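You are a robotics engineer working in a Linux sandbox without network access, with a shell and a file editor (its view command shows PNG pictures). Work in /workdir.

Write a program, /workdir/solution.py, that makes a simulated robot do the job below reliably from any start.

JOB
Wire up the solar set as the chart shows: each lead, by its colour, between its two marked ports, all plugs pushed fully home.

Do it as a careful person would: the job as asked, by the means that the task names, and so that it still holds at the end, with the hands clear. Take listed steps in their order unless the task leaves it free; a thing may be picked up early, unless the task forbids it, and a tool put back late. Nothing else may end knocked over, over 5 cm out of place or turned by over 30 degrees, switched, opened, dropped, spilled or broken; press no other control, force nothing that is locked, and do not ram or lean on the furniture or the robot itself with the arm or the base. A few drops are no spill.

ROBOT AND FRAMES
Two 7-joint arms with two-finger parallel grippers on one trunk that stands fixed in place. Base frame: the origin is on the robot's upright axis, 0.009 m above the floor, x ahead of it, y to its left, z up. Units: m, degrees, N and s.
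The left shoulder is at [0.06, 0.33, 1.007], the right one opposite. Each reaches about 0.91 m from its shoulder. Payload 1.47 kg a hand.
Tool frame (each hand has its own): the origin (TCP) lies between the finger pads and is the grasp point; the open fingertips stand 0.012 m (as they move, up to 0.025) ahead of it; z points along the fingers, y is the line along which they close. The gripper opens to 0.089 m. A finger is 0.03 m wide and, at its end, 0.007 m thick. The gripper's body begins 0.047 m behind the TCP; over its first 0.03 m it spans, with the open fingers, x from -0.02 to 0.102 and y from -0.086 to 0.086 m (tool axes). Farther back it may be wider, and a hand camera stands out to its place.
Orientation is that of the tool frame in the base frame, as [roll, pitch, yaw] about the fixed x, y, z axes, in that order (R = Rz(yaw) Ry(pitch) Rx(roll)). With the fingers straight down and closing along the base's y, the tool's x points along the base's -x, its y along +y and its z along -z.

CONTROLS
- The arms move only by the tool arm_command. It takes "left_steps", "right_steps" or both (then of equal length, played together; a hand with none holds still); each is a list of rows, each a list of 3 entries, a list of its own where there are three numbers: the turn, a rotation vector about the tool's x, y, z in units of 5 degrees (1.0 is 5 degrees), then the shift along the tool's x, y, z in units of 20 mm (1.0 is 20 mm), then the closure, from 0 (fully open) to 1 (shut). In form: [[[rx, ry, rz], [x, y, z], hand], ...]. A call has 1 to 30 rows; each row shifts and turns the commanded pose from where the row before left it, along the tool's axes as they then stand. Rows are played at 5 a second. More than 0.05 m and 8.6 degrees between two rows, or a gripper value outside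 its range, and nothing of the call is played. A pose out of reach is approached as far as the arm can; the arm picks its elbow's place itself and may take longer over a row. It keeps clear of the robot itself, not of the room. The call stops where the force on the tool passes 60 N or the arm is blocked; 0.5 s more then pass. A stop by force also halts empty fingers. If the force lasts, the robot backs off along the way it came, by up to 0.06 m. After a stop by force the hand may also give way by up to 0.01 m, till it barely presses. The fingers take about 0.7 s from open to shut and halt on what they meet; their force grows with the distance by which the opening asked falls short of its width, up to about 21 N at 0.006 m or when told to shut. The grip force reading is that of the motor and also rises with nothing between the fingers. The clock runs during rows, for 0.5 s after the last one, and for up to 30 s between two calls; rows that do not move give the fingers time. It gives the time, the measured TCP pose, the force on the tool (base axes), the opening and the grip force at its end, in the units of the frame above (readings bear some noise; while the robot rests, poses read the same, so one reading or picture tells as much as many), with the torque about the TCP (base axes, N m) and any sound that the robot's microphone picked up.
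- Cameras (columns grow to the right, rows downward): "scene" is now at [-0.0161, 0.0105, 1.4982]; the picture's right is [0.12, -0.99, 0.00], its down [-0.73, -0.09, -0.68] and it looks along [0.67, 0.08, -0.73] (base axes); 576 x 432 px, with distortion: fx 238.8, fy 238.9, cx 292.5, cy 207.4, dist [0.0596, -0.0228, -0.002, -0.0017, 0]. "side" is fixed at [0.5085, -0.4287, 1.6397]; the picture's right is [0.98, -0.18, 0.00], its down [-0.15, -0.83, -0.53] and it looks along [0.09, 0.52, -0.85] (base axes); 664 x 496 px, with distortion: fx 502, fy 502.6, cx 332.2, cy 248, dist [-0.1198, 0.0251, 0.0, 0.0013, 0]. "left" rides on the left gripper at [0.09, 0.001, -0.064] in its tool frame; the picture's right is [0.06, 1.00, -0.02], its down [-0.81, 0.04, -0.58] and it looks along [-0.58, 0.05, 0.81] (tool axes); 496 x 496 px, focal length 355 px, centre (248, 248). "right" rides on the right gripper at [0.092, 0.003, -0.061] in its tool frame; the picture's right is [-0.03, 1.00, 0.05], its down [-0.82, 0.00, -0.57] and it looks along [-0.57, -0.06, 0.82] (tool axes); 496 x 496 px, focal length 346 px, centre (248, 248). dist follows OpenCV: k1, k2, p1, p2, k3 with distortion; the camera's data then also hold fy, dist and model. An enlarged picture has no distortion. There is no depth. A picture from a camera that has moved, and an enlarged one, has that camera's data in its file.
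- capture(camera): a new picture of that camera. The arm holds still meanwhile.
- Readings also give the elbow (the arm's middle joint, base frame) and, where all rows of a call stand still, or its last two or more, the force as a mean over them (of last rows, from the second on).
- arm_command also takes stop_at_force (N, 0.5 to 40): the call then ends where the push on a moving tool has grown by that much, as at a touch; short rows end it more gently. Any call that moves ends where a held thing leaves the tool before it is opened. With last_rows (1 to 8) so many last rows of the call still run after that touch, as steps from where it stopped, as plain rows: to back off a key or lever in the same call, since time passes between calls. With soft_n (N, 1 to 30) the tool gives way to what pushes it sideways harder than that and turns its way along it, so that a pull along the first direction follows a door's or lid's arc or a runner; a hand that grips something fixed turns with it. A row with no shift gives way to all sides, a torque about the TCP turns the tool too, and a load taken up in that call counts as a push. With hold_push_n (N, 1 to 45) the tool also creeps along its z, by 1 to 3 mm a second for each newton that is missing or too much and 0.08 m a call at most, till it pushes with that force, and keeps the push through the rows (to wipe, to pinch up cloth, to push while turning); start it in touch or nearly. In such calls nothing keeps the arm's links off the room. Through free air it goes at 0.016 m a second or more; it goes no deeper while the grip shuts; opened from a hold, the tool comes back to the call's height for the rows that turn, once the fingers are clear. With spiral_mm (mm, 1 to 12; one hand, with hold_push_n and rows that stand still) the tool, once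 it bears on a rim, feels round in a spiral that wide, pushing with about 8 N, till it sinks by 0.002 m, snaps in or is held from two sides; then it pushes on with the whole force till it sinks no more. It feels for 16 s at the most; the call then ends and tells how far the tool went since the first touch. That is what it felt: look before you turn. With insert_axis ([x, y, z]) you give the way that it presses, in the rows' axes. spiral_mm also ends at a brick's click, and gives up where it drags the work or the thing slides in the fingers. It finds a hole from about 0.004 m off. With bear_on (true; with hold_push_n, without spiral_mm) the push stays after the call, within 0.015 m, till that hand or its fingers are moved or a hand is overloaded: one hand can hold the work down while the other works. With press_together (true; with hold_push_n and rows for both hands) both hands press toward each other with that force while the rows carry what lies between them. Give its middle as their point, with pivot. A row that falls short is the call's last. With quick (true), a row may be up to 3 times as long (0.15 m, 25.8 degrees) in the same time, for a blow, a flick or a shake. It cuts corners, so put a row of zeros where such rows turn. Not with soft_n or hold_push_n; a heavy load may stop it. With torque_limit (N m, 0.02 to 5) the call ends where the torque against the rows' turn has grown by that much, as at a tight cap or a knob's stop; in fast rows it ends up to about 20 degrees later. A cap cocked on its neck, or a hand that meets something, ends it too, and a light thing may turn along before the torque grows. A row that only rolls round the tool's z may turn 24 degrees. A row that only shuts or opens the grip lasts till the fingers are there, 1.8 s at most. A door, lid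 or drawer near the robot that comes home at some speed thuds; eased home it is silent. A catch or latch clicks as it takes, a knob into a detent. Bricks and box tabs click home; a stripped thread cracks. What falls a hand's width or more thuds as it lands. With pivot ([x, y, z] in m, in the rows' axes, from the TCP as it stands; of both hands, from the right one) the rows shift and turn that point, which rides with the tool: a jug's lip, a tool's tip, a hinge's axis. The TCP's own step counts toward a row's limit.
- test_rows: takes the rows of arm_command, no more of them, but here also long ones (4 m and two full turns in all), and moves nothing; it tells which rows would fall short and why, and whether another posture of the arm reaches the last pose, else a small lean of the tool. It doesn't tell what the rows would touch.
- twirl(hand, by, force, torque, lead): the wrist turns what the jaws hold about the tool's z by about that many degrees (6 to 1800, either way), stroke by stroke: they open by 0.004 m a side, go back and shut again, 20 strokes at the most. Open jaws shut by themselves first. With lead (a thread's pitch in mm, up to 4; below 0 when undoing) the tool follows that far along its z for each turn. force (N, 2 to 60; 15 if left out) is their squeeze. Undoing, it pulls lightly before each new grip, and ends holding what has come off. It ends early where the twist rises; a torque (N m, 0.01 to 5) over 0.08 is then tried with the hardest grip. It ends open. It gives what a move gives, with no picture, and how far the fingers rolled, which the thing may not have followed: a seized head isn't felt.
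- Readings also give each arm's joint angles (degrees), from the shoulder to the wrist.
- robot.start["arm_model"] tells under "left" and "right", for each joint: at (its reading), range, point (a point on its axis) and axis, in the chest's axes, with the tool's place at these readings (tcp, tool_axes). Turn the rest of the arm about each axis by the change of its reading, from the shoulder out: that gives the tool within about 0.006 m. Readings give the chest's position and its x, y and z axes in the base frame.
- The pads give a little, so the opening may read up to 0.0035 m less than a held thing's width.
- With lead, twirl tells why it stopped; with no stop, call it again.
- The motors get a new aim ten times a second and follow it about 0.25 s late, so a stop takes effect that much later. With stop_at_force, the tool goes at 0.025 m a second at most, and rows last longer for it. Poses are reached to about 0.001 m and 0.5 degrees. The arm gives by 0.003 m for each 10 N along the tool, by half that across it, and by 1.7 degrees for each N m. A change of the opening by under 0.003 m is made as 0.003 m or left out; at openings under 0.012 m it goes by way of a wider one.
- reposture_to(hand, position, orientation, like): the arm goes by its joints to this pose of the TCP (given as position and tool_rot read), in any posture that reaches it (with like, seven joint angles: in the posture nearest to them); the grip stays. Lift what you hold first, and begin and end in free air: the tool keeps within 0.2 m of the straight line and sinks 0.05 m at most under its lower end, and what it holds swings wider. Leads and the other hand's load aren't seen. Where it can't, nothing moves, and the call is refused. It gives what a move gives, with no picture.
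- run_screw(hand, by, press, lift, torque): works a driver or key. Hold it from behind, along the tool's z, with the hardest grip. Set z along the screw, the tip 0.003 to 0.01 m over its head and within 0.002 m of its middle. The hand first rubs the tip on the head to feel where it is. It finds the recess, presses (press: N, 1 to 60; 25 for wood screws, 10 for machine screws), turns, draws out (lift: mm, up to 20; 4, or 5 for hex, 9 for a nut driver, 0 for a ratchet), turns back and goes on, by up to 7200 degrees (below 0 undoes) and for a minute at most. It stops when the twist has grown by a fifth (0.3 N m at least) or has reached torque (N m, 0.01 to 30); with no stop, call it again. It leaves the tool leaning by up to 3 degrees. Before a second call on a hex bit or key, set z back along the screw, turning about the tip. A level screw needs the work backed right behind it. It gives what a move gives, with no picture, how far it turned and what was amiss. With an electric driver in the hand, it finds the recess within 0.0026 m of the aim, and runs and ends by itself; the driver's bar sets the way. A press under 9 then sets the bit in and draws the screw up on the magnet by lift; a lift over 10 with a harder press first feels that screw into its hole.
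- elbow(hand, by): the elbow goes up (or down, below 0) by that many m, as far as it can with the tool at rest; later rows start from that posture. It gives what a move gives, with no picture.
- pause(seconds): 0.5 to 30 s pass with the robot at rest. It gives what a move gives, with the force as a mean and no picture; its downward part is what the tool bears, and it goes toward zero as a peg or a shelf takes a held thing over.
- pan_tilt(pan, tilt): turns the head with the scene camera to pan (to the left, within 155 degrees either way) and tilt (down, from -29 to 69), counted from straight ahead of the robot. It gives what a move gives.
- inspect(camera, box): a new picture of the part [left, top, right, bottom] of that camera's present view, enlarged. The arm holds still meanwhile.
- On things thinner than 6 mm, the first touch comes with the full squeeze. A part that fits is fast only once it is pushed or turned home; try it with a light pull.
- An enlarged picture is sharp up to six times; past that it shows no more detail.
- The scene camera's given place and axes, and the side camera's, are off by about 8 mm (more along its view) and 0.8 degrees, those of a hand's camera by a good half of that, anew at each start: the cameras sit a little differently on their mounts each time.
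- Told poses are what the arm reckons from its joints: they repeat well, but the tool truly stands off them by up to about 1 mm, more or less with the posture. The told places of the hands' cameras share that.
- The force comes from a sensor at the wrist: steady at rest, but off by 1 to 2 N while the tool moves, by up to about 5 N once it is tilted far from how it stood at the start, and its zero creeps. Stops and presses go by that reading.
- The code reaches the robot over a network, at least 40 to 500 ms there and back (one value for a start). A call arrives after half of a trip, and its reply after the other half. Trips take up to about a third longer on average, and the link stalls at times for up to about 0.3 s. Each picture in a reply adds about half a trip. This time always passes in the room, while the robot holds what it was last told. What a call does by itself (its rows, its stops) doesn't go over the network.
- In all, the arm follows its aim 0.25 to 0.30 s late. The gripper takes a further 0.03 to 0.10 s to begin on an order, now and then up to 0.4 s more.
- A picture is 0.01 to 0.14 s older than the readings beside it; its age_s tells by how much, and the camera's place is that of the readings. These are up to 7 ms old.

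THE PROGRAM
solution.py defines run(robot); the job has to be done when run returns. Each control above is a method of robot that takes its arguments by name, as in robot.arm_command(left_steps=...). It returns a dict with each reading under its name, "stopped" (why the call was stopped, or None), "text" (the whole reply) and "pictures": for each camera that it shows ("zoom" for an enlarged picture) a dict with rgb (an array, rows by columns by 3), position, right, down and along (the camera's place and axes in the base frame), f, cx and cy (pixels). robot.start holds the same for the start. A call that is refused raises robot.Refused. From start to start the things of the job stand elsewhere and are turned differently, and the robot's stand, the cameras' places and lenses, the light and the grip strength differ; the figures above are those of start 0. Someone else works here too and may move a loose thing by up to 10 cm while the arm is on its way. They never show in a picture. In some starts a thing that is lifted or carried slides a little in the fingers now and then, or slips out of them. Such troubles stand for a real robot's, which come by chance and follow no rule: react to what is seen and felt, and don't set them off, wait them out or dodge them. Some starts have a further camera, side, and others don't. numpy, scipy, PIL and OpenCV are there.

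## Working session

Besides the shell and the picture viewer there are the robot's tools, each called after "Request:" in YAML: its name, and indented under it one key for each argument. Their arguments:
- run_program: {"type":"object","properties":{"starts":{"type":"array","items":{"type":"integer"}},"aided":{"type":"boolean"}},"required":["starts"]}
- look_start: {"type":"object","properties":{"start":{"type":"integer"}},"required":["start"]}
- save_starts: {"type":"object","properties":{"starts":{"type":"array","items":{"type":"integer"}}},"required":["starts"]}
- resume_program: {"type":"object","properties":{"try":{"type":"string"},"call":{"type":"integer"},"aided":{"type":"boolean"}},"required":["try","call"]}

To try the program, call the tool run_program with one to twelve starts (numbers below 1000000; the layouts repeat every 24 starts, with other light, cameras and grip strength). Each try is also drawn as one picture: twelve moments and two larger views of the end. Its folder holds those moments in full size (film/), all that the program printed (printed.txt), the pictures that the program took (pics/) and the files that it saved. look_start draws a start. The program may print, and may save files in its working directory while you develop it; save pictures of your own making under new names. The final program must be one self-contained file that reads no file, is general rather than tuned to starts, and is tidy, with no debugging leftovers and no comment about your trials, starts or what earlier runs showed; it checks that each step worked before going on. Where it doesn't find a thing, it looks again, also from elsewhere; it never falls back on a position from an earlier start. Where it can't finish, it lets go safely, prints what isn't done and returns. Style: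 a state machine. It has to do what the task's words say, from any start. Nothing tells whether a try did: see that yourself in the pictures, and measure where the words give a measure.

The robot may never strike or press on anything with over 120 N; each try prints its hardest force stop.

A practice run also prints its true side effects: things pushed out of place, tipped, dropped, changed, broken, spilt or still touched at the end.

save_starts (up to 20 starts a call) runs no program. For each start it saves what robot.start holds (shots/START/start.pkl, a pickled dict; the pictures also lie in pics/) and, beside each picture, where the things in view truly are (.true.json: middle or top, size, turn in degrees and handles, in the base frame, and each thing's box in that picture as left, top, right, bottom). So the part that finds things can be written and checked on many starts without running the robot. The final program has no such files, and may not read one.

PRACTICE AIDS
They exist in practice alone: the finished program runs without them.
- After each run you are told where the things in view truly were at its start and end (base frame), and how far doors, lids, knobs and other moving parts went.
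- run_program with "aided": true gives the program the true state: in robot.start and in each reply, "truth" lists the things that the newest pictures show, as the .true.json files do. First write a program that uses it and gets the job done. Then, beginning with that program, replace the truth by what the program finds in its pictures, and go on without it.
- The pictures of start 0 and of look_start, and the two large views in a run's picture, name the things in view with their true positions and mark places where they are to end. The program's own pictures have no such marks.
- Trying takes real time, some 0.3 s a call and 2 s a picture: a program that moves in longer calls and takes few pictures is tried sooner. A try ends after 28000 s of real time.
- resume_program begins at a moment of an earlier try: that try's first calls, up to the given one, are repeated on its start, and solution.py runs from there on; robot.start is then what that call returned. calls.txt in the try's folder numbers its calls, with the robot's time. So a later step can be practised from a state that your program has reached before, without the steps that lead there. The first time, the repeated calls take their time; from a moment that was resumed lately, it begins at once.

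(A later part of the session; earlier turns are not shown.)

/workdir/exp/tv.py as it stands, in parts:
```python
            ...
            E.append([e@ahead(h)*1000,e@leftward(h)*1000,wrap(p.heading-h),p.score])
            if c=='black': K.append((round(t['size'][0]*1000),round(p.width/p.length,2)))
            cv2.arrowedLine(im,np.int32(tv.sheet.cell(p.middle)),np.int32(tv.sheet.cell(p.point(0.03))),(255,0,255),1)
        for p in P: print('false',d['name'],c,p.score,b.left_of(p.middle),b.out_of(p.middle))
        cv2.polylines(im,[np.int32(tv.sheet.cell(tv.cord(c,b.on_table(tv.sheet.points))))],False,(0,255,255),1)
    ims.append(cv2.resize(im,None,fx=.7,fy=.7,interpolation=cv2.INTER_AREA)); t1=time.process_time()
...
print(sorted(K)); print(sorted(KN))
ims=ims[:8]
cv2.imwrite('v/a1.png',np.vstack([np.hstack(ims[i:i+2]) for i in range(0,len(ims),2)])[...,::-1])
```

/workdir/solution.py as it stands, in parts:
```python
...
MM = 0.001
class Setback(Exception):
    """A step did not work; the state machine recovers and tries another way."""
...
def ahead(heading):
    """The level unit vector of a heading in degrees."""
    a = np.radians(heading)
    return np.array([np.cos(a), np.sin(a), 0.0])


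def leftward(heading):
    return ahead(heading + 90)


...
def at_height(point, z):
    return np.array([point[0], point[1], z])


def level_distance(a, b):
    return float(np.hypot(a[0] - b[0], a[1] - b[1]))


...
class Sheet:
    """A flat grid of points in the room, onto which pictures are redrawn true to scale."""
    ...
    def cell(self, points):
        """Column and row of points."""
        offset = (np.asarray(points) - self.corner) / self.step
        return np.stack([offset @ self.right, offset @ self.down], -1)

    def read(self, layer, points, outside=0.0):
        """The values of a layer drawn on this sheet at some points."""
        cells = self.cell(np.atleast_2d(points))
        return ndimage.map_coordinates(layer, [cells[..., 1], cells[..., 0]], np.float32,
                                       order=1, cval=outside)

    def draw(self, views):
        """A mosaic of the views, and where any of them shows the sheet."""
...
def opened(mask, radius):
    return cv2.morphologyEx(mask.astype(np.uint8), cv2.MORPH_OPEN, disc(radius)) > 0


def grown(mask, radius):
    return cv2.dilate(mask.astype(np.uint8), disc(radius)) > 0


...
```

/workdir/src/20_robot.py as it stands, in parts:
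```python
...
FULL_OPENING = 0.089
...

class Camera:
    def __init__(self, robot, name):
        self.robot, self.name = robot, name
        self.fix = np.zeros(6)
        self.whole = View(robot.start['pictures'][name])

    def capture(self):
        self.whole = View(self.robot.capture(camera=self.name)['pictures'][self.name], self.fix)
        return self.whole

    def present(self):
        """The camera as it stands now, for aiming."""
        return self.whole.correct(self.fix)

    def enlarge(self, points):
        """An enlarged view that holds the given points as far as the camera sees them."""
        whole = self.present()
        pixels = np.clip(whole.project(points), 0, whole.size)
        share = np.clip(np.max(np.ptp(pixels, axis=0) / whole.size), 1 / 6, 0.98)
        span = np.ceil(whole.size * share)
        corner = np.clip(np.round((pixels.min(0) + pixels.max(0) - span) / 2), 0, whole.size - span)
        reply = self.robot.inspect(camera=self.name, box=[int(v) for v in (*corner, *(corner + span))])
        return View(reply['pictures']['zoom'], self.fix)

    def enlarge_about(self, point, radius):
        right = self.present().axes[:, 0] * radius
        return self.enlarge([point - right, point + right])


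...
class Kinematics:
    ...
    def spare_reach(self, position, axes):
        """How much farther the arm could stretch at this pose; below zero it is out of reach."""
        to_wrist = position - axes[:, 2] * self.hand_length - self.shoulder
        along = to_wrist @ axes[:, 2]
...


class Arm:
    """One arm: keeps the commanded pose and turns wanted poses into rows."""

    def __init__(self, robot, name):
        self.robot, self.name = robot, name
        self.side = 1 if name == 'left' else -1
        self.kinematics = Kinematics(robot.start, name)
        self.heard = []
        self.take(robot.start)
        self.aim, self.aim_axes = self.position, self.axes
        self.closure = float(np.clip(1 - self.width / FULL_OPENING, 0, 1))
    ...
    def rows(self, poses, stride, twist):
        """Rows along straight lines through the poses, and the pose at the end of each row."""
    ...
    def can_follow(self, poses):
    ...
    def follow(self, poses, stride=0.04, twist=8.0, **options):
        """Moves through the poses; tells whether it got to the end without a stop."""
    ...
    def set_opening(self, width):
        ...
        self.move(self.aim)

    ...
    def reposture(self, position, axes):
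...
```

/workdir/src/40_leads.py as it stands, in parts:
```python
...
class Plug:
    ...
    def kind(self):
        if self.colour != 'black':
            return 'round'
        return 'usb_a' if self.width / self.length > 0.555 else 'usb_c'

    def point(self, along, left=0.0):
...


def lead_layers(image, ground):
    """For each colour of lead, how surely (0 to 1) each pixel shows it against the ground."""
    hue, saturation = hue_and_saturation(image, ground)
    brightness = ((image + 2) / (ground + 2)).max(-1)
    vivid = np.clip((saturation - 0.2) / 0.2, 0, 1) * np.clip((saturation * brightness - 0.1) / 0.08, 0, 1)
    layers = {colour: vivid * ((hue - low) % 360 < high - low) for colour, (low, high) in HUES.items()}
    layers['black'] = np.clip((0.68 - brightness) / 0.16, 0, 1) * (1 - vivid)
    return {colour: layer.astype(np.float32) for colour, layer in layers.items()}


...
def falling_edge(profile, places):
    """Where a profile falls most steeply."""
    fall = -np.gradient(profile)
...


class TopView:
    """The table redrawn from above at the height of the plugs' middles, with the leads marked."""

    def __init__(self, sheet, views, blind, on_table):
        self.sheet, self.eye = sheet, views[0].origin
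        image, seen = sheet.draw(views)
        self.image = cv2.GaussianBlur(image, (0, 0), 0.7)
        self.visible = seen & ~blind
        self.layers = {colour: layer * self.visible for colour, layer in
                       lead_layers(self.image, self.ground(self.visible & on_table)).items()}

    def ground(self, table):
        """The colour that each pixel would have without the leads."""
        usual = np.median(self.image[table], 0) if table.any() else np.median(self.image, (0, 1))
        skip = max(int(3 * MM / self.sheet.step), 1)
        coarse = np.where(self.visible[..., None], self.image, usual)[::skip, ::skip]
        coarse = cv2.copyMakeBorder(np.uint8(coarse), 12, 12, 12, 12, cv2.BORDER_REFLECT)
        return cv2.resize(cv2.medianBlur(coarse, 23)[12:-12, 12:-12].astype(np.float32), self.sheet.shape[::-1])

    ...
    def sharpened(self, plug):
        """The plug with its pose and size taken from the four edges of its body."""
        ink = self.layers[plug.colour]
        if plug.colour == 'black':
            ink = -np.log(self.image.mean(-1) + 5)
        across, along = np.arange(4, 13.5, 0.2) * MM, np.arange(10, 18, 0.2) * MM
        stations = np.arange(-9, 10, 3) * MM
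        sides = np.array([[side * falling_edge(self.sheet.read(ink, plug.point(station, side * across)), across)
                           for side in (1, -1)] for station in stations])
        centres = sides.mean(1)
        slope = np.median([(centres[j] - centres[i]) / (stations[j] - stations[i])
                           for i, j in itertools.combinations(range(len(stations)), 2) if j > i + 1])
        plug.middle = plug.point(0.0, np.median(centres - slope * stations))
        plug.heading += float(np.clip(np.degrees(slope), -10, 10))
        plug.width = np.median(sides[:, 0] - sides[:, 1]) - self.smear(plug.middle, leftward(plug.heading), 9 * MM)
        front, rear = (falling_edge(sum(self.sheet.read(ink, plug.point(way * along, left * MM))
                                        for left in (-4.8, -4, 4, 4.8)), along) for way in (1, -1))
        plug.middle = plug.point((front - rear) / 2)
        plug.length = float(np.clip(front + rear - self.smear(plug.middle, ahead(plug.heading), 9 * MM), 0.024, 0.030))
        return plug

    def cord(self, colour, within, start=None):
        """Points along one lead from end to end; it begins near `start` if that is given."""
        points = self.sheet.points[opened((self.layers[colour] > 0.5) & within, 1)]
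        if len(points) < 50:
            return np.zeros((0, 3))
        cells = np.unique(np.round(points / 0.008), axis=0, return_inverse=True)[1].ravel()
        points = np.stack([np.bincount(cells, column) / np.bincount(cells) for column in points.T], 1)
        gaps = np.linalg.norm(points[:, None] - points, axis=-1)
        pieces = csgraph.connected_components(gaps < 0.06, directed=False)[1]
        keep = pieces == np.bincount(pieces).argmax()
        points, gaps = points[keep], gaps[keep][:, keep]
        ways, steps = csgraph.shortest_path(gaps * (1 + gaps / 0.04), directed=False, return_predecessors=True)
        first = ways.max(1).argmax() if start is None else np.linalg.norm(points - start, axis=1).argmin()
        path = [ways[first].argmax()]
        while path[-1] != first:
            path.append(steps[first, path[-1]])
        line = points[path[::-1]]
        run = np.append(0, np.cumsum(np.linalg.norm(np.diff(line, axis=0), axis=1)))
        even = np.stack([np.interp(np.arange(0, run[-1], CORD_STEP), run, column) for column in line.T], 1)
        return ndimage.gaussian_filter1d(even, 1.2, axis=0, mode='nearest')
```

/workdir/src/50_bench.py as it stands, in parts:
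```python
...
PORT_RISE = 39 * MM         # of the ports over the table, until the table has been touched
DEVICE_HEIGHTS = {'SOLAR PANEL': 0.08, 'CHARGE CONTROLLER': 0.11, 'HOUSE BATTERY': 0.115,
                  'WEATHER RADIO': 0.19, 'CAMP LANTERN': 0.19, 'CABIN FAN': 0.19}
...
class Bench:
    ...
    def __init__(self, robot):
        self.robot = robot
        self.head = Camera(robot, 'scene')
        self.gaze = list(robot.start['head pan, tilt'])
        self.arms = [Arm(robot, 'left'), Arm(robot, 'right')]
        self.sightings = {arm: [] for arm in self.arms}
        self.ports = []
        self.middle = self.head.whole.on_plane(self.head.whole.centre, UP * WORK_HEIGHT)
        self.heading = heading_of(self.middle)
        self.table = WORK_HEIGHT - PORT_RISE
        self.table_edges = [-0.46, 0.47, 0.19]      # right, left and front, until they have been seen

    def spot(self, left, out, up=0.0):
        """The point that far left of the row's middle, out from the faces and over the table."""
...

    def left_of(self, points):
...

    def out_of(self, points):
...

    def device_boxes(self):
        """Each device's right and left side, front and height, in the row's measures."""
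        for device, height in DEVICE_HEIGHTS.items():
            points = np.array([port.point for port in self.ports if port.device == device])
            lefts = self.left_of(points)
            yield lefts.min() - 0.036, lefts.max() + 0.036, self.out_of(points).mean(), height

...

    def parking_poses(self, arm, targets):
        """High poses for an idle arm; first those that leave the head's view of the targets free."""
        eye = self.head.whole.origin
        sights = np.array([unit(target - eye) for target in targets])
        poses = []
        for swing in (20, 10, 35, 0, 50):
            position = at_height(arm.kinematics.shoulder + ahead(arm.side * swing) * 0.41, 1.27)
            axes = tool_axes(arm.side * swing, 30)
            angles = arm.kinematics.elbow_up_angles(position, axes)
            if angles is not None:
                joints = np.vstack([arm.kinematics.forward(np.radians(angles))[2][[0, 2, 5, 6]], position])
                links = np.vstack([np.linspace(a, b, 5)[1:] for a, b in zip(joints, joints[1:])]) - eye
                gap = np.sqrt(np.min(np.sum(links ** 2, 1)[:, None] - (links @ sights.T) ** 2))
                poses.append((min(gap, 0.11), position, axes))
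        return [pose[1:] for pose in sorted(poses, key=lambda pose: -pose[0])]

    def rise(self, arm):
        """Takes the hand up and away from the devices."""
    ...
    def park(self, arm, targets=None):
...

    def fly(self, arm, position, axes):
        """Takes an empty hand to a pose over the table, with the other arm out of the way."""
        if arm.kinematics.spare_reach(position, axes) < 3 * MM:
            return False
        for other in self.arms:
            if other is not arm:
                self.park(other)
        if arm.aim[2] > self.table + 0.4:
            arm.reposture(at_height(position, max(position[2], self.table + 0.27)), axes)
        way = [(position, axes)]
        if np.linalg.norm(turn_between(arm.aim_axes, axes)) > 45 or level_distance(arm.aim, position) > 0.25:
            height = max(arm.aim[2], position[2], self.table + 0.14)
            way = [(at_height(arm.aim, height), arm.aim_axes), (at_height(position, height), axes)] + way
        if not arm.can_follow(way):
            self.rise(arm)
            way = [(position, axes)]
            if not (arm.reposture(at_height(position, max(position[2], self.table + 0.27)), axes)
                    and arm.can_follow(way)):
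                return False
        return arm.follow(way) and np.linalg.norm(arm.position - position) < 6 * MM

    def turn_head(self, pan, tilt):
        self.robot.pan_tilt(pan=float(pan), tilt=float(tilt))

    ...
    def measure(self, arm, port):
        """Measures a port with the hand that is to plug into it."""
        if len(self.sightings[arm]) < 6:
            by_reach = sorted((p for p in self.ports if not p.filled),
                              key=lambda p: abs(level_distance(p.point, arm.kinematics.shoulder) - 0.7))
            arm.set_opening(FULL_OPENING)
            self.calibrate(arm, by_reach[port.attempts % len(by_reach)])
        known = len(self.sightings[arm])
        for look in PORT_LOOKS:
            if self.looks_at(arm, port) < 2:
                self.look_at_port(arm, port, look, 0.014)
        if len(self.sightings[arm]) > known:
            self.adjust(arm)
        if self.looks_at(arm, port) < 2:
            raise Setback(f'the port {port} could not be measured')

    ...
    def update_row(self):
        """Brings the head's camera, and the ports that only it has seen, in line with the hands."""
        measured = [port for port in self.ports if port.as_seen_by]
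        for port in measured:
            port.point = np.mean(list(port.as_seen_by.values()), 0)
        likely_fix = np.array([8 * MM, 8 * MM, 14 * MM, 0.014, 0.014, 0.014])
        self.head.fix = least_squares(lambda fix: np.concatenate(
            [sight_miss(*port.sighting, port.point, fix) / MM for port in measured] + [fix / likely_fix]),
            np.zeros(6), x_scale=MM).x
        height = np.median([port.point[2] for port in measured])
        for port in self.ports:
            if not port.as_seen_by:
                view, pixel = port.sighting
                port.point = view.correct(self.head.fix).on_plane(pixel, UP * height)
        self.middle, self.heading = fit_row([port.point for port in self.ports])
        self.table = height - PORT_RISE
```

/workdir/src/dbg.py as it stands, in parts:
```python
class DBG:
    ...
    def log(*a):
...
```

View /workdir/v/a1.png

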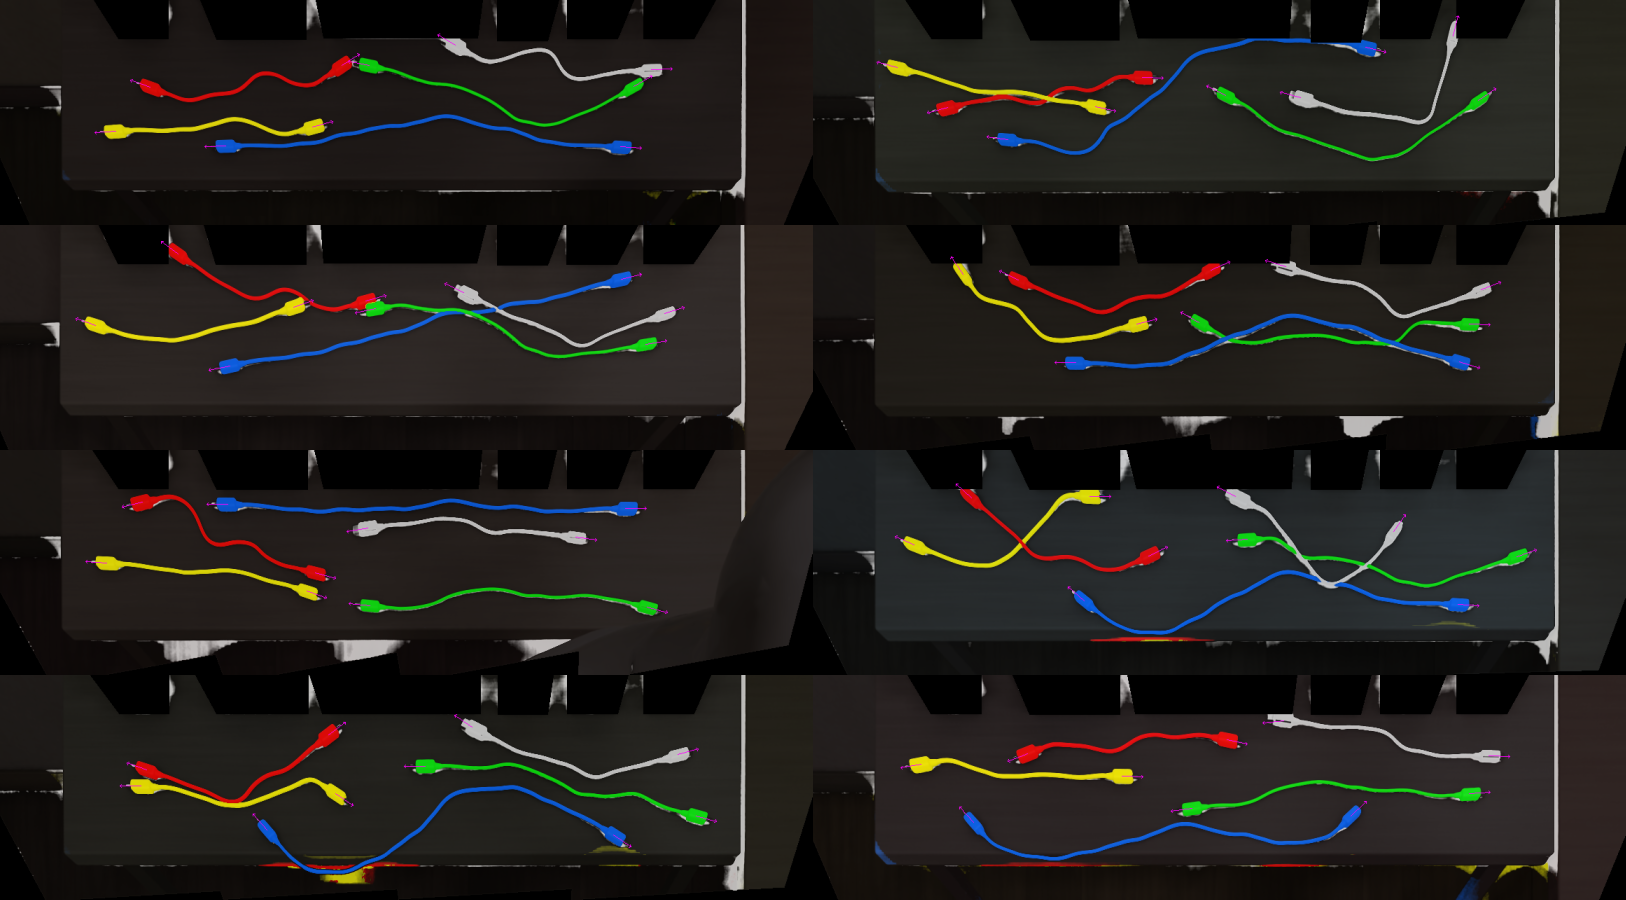

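```bash
cd /workdir && python3 - <<'EOF'
p='/workdir/src/40_leads.py'
s=open(p).read()
s=s.replace("csgraph.shortest_path(gaps * (1 + gaps / 0.04), directed=False, return_predecessors=True)","csgraph.dijkstra(gaps * (1 + gaps / 0.04), directed=False, return_predecessors=True)")
s=s.replace("return 'usb_a' if self.width / self.length > 0.555 else 'usb_c'","return 'usb_a' if self.width > 14.5 * MM else 'usb_c'")
s=s.replace('''def lead_layers(image, ground):''','''def lead_layers(image, ground, step):''')
s=s.replace('''    layers['black'] = np.clip((0.68 - brightness) / 0.16, 0, 1) * (1 - vivid)
''','''    shaded = grown(opened(vivid > 0.8, MM / step), 3.5 * MM / step)     # by the other leads
    core = opened((brightness < 0.52) & (vivid < 0.5) & ~shaded, MM / step)
    layers['black'] = np.clip((0.68 - brightness) / 0.16, 0, 1) * (1 - vivid) * grown(core, 4 * MM / step)
''')
s=s.replace('''        across, along = np.arange(4, 13.5, 0.2) * MM, np.arange(10, 18, 0.2) * MM
''','''        across = np.arange(4, 13.5, 0.2) * MM
''')
s=s.replace('''        front, rear = (falling_edge(sum(self.sheet.read(ink, plug.point(way * along, left * MM))
                                        for left in (-4.8, -4, 4, 4.8)), along) for way in (1, -1))
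''','''
        def end(way, least, most):
            along = np.arange(least, most, 0.2 * MM)
            return falling_edge(sum(self.sheet.read(ink, plug.point(way * along, left * MM))
                                    for left in (-4.8, -4, 4, 4.8)), along)

        rear = end(-1, 9 * MM, 21 * MM)
        front = end(1, 22.5 * MM - rear, 31 * MM - rear)
''')
open(p,'w').write(s)

p='/workdir/src/20_robot.py'
s=open(p).read()
s=s.replace('''

class Camera:''','''

def hand_outline(opening):
    """Points on the outside of the fingers, gripper, camera and wrist, in tool axes."""
    pad, knuckle = opening / 2, 0.054 + 0.36 * opening
    sections = [(-0.015, 0.015, pad + 0.007, 0.025), (-0.015, 0.015, pad + 0.015, 0.014),
                (-0.015, 0.015, pad + 0.017, -0.01), (-0.016, 0.016, pad + 0.034, -0.036),
                (-0.02, 0.02, knuckle, -0.047), (-0.02, 0.02, knuckle, -0.065), (-0.03, 0.03, 0.054, -0.085),
                (0.07, 0.102, 0.025, -0.065), (-0.055, 0.115, 0.028, -0.085), (-0.06, 0.09, 0.028, -0.12)]
    sections += [(-0.04, 0.04, 0.045, z) for z in (-0.12, -0.16, -0.2, -0.25, -0.3)]
    return np.array([(x, y, z) for low, high, half, z in sections for x in (low, high) for y in (-half, 0, half)])


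class Camera:''',1)
s=s.replace('''

class Arm:''','''
    def comfort(self, position, axes):
        """How far a pose is from being out of reach or too close to the robot; below zero it won't do."""
        wrist = position - axes[:, 2] * self.hand_length
        return min(self.spare_reach(position, axes), np.linalg.norm(wrist - self.shoulder) - 0.17,
                   level_distance(wrist, self.shoulder) - 0.15, level_distance(wrist, np.zeros(3)) - 0.24)


class Arm:''',1)
open(p,'w').write(s)

p='/workdir/src/50_bench.py'
s=open(p).read()
a=s.index("    def device_boxes(self)"); b=s.index("    def parking_poses")
s=s[:a]+'''    def in_row_measures(self, points):
        return np.stack([self.left_of(points), self.out_of(points), points[..., 2] - self.table], -1)

    def obstacles(self):
        """Lowest and highest (left, out, up) of each device and of each plug that is in its port."""
        boxes = []
        for device, height in DEVICE_HEIGHTS.items():
            lefts, outs, _ = self.in_row_measures(np.array([p.point for p in self.ports if p.device == device])).T
            boxes.append([(lefts.min() - 0.036, -0.1, 0), (lefts.max() + 0.036, outs.mean(), height)])
            if device == 'SOLAR PANEL':
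                boxes.append([(lefts.min() - 0.085, -0.15, 0), (lefts.max() + 0.085, -0.03, 0.21)])
        for port in self.ports:
            if port.filled:
                boxes.append(self.in_row_measures(port.point) + [(-0.008, 0, -0.006), (0.008, 0.034, 0.006)])
        return np.array(boxes)

    def clearance(self, position, axes, opening):
        """The gap between a hand in this pose and the devices, their plugs and the chart behind them."""
        points = self.in_row_measures(position + hand_outline(opening) @ axes.T)[:, None]
        low, high = self.obstacles().transpose(1, 0, 2)
        beyond = np.maximum(low - points, points - high)
        gaps = np.linalg.norm(np.maximum(beyond, 0), axis=-1) + np.minimum(beyond.max(-1), 0)
        return float(min(gaps.min(), points[..., 1].min() + 0.14))

    def table_margin(self, points):
        """How far points lie inside the table's edges."""
        right, left, front = self.table_edges
        lefts = self.left_of(points)
        return np.minimum(np.minimum(lefts - right, left - lefts), front - self.out_of(points))

    def top_view(self, views, middle, width, depth, step):
        sheet = Sheet(middle, -leftward(self.heading), -ahead(self.heading), width, depth, step)
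        eye, blind = views[0].origin, np.zeros(sheet.shape, np.uint8)
        for low, high in self.obstacles():
            high[2] = min(high[2], eye[2] - self.table - 0.02)
            corners = np.array([self.spot(*corner) for corner in itertools.product(*zip(low, high + MM))])
            shadow = eye + (corners - eye) * (middle[2] - eye[2]) / (corners[:, 2:] - eye[2])
            cv2.fillConvexPoly(blind, cv2.convexHull(np.int32(sheet.cell(shadow))), 1)
        return TopView(sheet, views, (blind == 0) & (self.table_margin(sheet.points) > 0))

    def survey(self):
        """The whole table in front of the devices, as the head sees it with the arms out of the way."""
        for arm in self.arms:
            self.park(arm)
        self.head.capture()
        views = [self.head.enlarge_about(self.spot(left, 0.1), 0.17) for left in (0.39, 0.13, -0.13, -0.39)]
        self.table_edges = self.table_edges or self.find_table_edges(views)
        return self.top_view(views, self.spot(0, 0.09, 5 * MM), 1.1, 0.28, MM)

    def find_table_edges(self, views):
        """Where the table's even shade ends to the right, to the left and in front."""
        sheet = Sheet(self.spot(0, 0.16), leftward(self.heading), -ahead(self.heading), 1.16, 0.28, 2 * MM)
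        light = np.log(sheet.draw(views)[0].mean(-1) + 5)
        lefts, outs = self.left_of(sheet.points[0]), self.out_of(sheet.points[:, 0])
        along_row, outward = np.median(light[outs < 0.15], 0), np.median(light[:, np.abs(lefts) < 0.35], 1)

        def edge(profile, places, beyond):
            steps = places[(np.abs(np.gradient(profile)) > 0.035) & (places > beyond)]
            return min(steps, default=places.max()) - 2 * MM

        return -edge(along_row, -lefts, 0.41), edge(along_row, lefts, 0.41), edge(outward, outs, 0.12)

    def look_down(self, arm, point, axes):
        """A close view from above of the table around a point, with the hand in about these axes."""
        out = ahead(self.heading) * min(self.out_of(point) - 0.03, 0)
        for height in (0.23, 0.27, 0.31, 0.35):
            stand = at_height(point + out, self.table + height) - axes @ arm.camera.mount_origin
            if self.clearance(stand, axes, FULL_OPENING) > 0.012:
                break
        if not self.fly(arm, stand, axes):
            raise Setback(f'the {arm.name} hand cannot get over the lead')
        return self.top_view([arm.camera.enlarge_about(point, 0.07)], at_height(point, self.table + 6 * MM),
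                             0.12, 0.12, 0.35 * MM)

'''+s[b:]
s=s.replace("self.table_edges = [-0.46, 0.47, 0.19]      # right, left and front, until they have been seen","self.table_edges = None     # right, left and front\n        self.touches = []           # heights at which the fingers have met the table")
s=s.replace("        self.table = height - PORT_RISE\n","        self.table = np.median(self.touches or [height - PORT_RISE])\n")
a=s.index("    def fly(self"); b=s.index("    def turn_head")
s=s[:a]+'''    def way_to(self, arm, position, axes):
        """Poses that lead an open hand to a pose, high enough to pass the devices."""
        for lift in (None, 0.14, 0.2, 0.26):
            way = [(position, axes)]
            if lift:
                height = max(arm.aim[2], position[2], self.table + lift)
                way = [(at_height(arm.aim, height), arm.aim_axes), (at_height(position, height), axes)] + way
            gaps = [self.clearance(*pose, FULL_OPENING) for pose in arm.rows(way, 0.03, 10)[1]]
            if min(gaps) >= min(0.015, gaps[0], gaps[-1]):
                break
        return way

    def fly(self, arm, position, axes):
        """Takes an empty hand to a pose over the table, with the other arm out of the way."""
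        if arm.kinematics.spare_reach(position, axes) < 3 * MM:
            return False
        for other in self.arms:
            if other is not arm:
                self.park(other)
        arm.closure = 0.0
        above = at_height(position, max(position[2], self.table + 0.29))
        if arm.aim[2] > self.table + 0.4:
            arm.reposture(above, axes)
        if not arm.can_follow(self.way_to(arm, position, axes)):
            self.rise(arm)
            if not (arm.reposture(above, axes) and arm.can_follow(self.way_to(arm, position, axes))):
                return False
        return arm.follow(self.way_to(arm, position, axes)) and np.linalg.norm(arm.position - position) < 6 * MM

'''+s[b:]
s=s.replace("            arm.set_opening(FULL_OPENING)\n","")
open(p,'w').write(s)
p='/workdir/src/40_leads.py'
s=open(p).read()
a=s.index("    def __init__(self, sheet, views, blind"); b=s.index("        skip = max(int(3")
s=s[:a]+'''    def __init__(self, sheet, views, bare):
        self.sheet, self.eye = sheet, views[0].origin
        image, seen = sheet.draw(views)
        self.image = cv2.GaussianBlur(image, (0, 0), 0.7)
        self.visible = seen & bare
        self.layers = {colour: layer * self.visible
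                       for colour, layer in lead_layers(self.image, self.ground(), sheet.step).items()}
        self.leads = np.max(list(self.layers.values()), 0)

    def ground(self):
        """The colour that each pixel would have without the leads."""
        usual = np.median(self.image[self.visible] if self.visible.any() else self.image[0], 0)
'''+s[b:]
s=s.replace("def cord(self, colour, within, start=None)","def cord(self, colour, start=None)").replace("opened((self.layers[colour] > 0.5) & within, 1)","opened(self.layers[colour] > 0.5, MM / self.sheet.step)")
open(p,'w').write(s)
EOF
cat src/10*.py src/dbg.py src/[2-5]*.py exp/e2.py > solution.py
sed -i 's/tv=b.top_view(d\[.tiles.\],b.spot(0,0.11),1.16,0.32,1\*MM)/b.table_edges=b.find_table_edges(d["tiles"]); print(np.round(b.table_edges,3),end=" "); tv=b.top_view(d["tiles"],b.spot(0,0.09,0.005),1.1,0.28,1*MM)/; s/tv.cord(c,b.on_table(tv.sheet.points))/tv.cord(c)/; s/round(p.width\/p.length,2)/round(p.width*1000,1)/' exp/tv.py; sed -i 's/ims=ims\[:8\]/ims=ims[1:3]+ims[5:6]+ims[9:10]/' exp/tv.py; python3 exp/tv.py 2>&1 | tail -25 | cut -c1-400
```

```text
[-0.478  0.492  0.2  ] [-0.478  0.492  0.2  ] [-0.478  0.494  0.198] [-0.478  0.492  0.2  ] near miss start13 black plug
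[-0.462  0.492  0.198] [-0.478  0.492  0.198] [-0.476  0.49   0.198] [-0.478  0.492  0.198] [-0.478  0.492  0.2  ] [-0.476  0.492  0.198] false start7 black 0.5910905599594116 -0.29077637222217645 0.11439075708868524
false start7 black 0.5791757106781006 -0.3343192767589319 0.10189998589030597
[-0.476  0.492  0.15 ] miss start8 yellow 0.182
miss start8 blue 0.161
miss start8 blue 0.171
miss start8 green 0.157
near miss start8 green plug
near miss start8 blue plug
near miss start8 yellow plug
0.48207300600000025 0.5964349729999991
106
[[-8.99 -2.52 -6.57  0.7 ]
 [-7.21 -1.69 -2.92  0.89]
 [-1.1  -0.01 -0.16  0.99]
 [ 1.49  2.21  1.94  1.  ]
 [ 3.29  3.27 15.    1.  ]]
99
[[-2.45 -2.02 -2.65  0.68 -1.89  0.56]
 [-1.44 -1.15 -0.88  0.95 -1.41  0.57]
 [-0.06 -0.05 -0.09  1.   -0.12  0.6 ]
 [ 1.31  1.2   0.53  1.    1.02  0.62]
 [ 2.36  1.47  2.44  1.    1.22  0.63]]
[(12, 10.3), (12, 10.5), (12, 11.0), (13, 10.6), (13, 11.0), (13, 11.7), (13, 12.0), (13, 12.0), (13, 12.2), (14, 12.4), (14, 13.0), (16, 13.9), (16, 13.9), (16, 14.4), (16, 14.4), (16, 14.5), (16, 14.6), (16, 14.7), (16, 14.7), (17, 8.4), (17, 14.8), (17, 15.8)]
[(12, 10.5), (12, 10.7), (13, 11.3), (13, 11.4), (13, 11.9), (13, 12.0), (13, 12.0), (13, 12.0), (14, 12.6), (14, 13.0), (16, 14.6), (16, 14.7), (16, 14.8), (16, 15.0), (16, 15.0), (16, 15.0), (16, 15.2), (17, 15.1), (17, 15.7), (17, 15.7)]
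```

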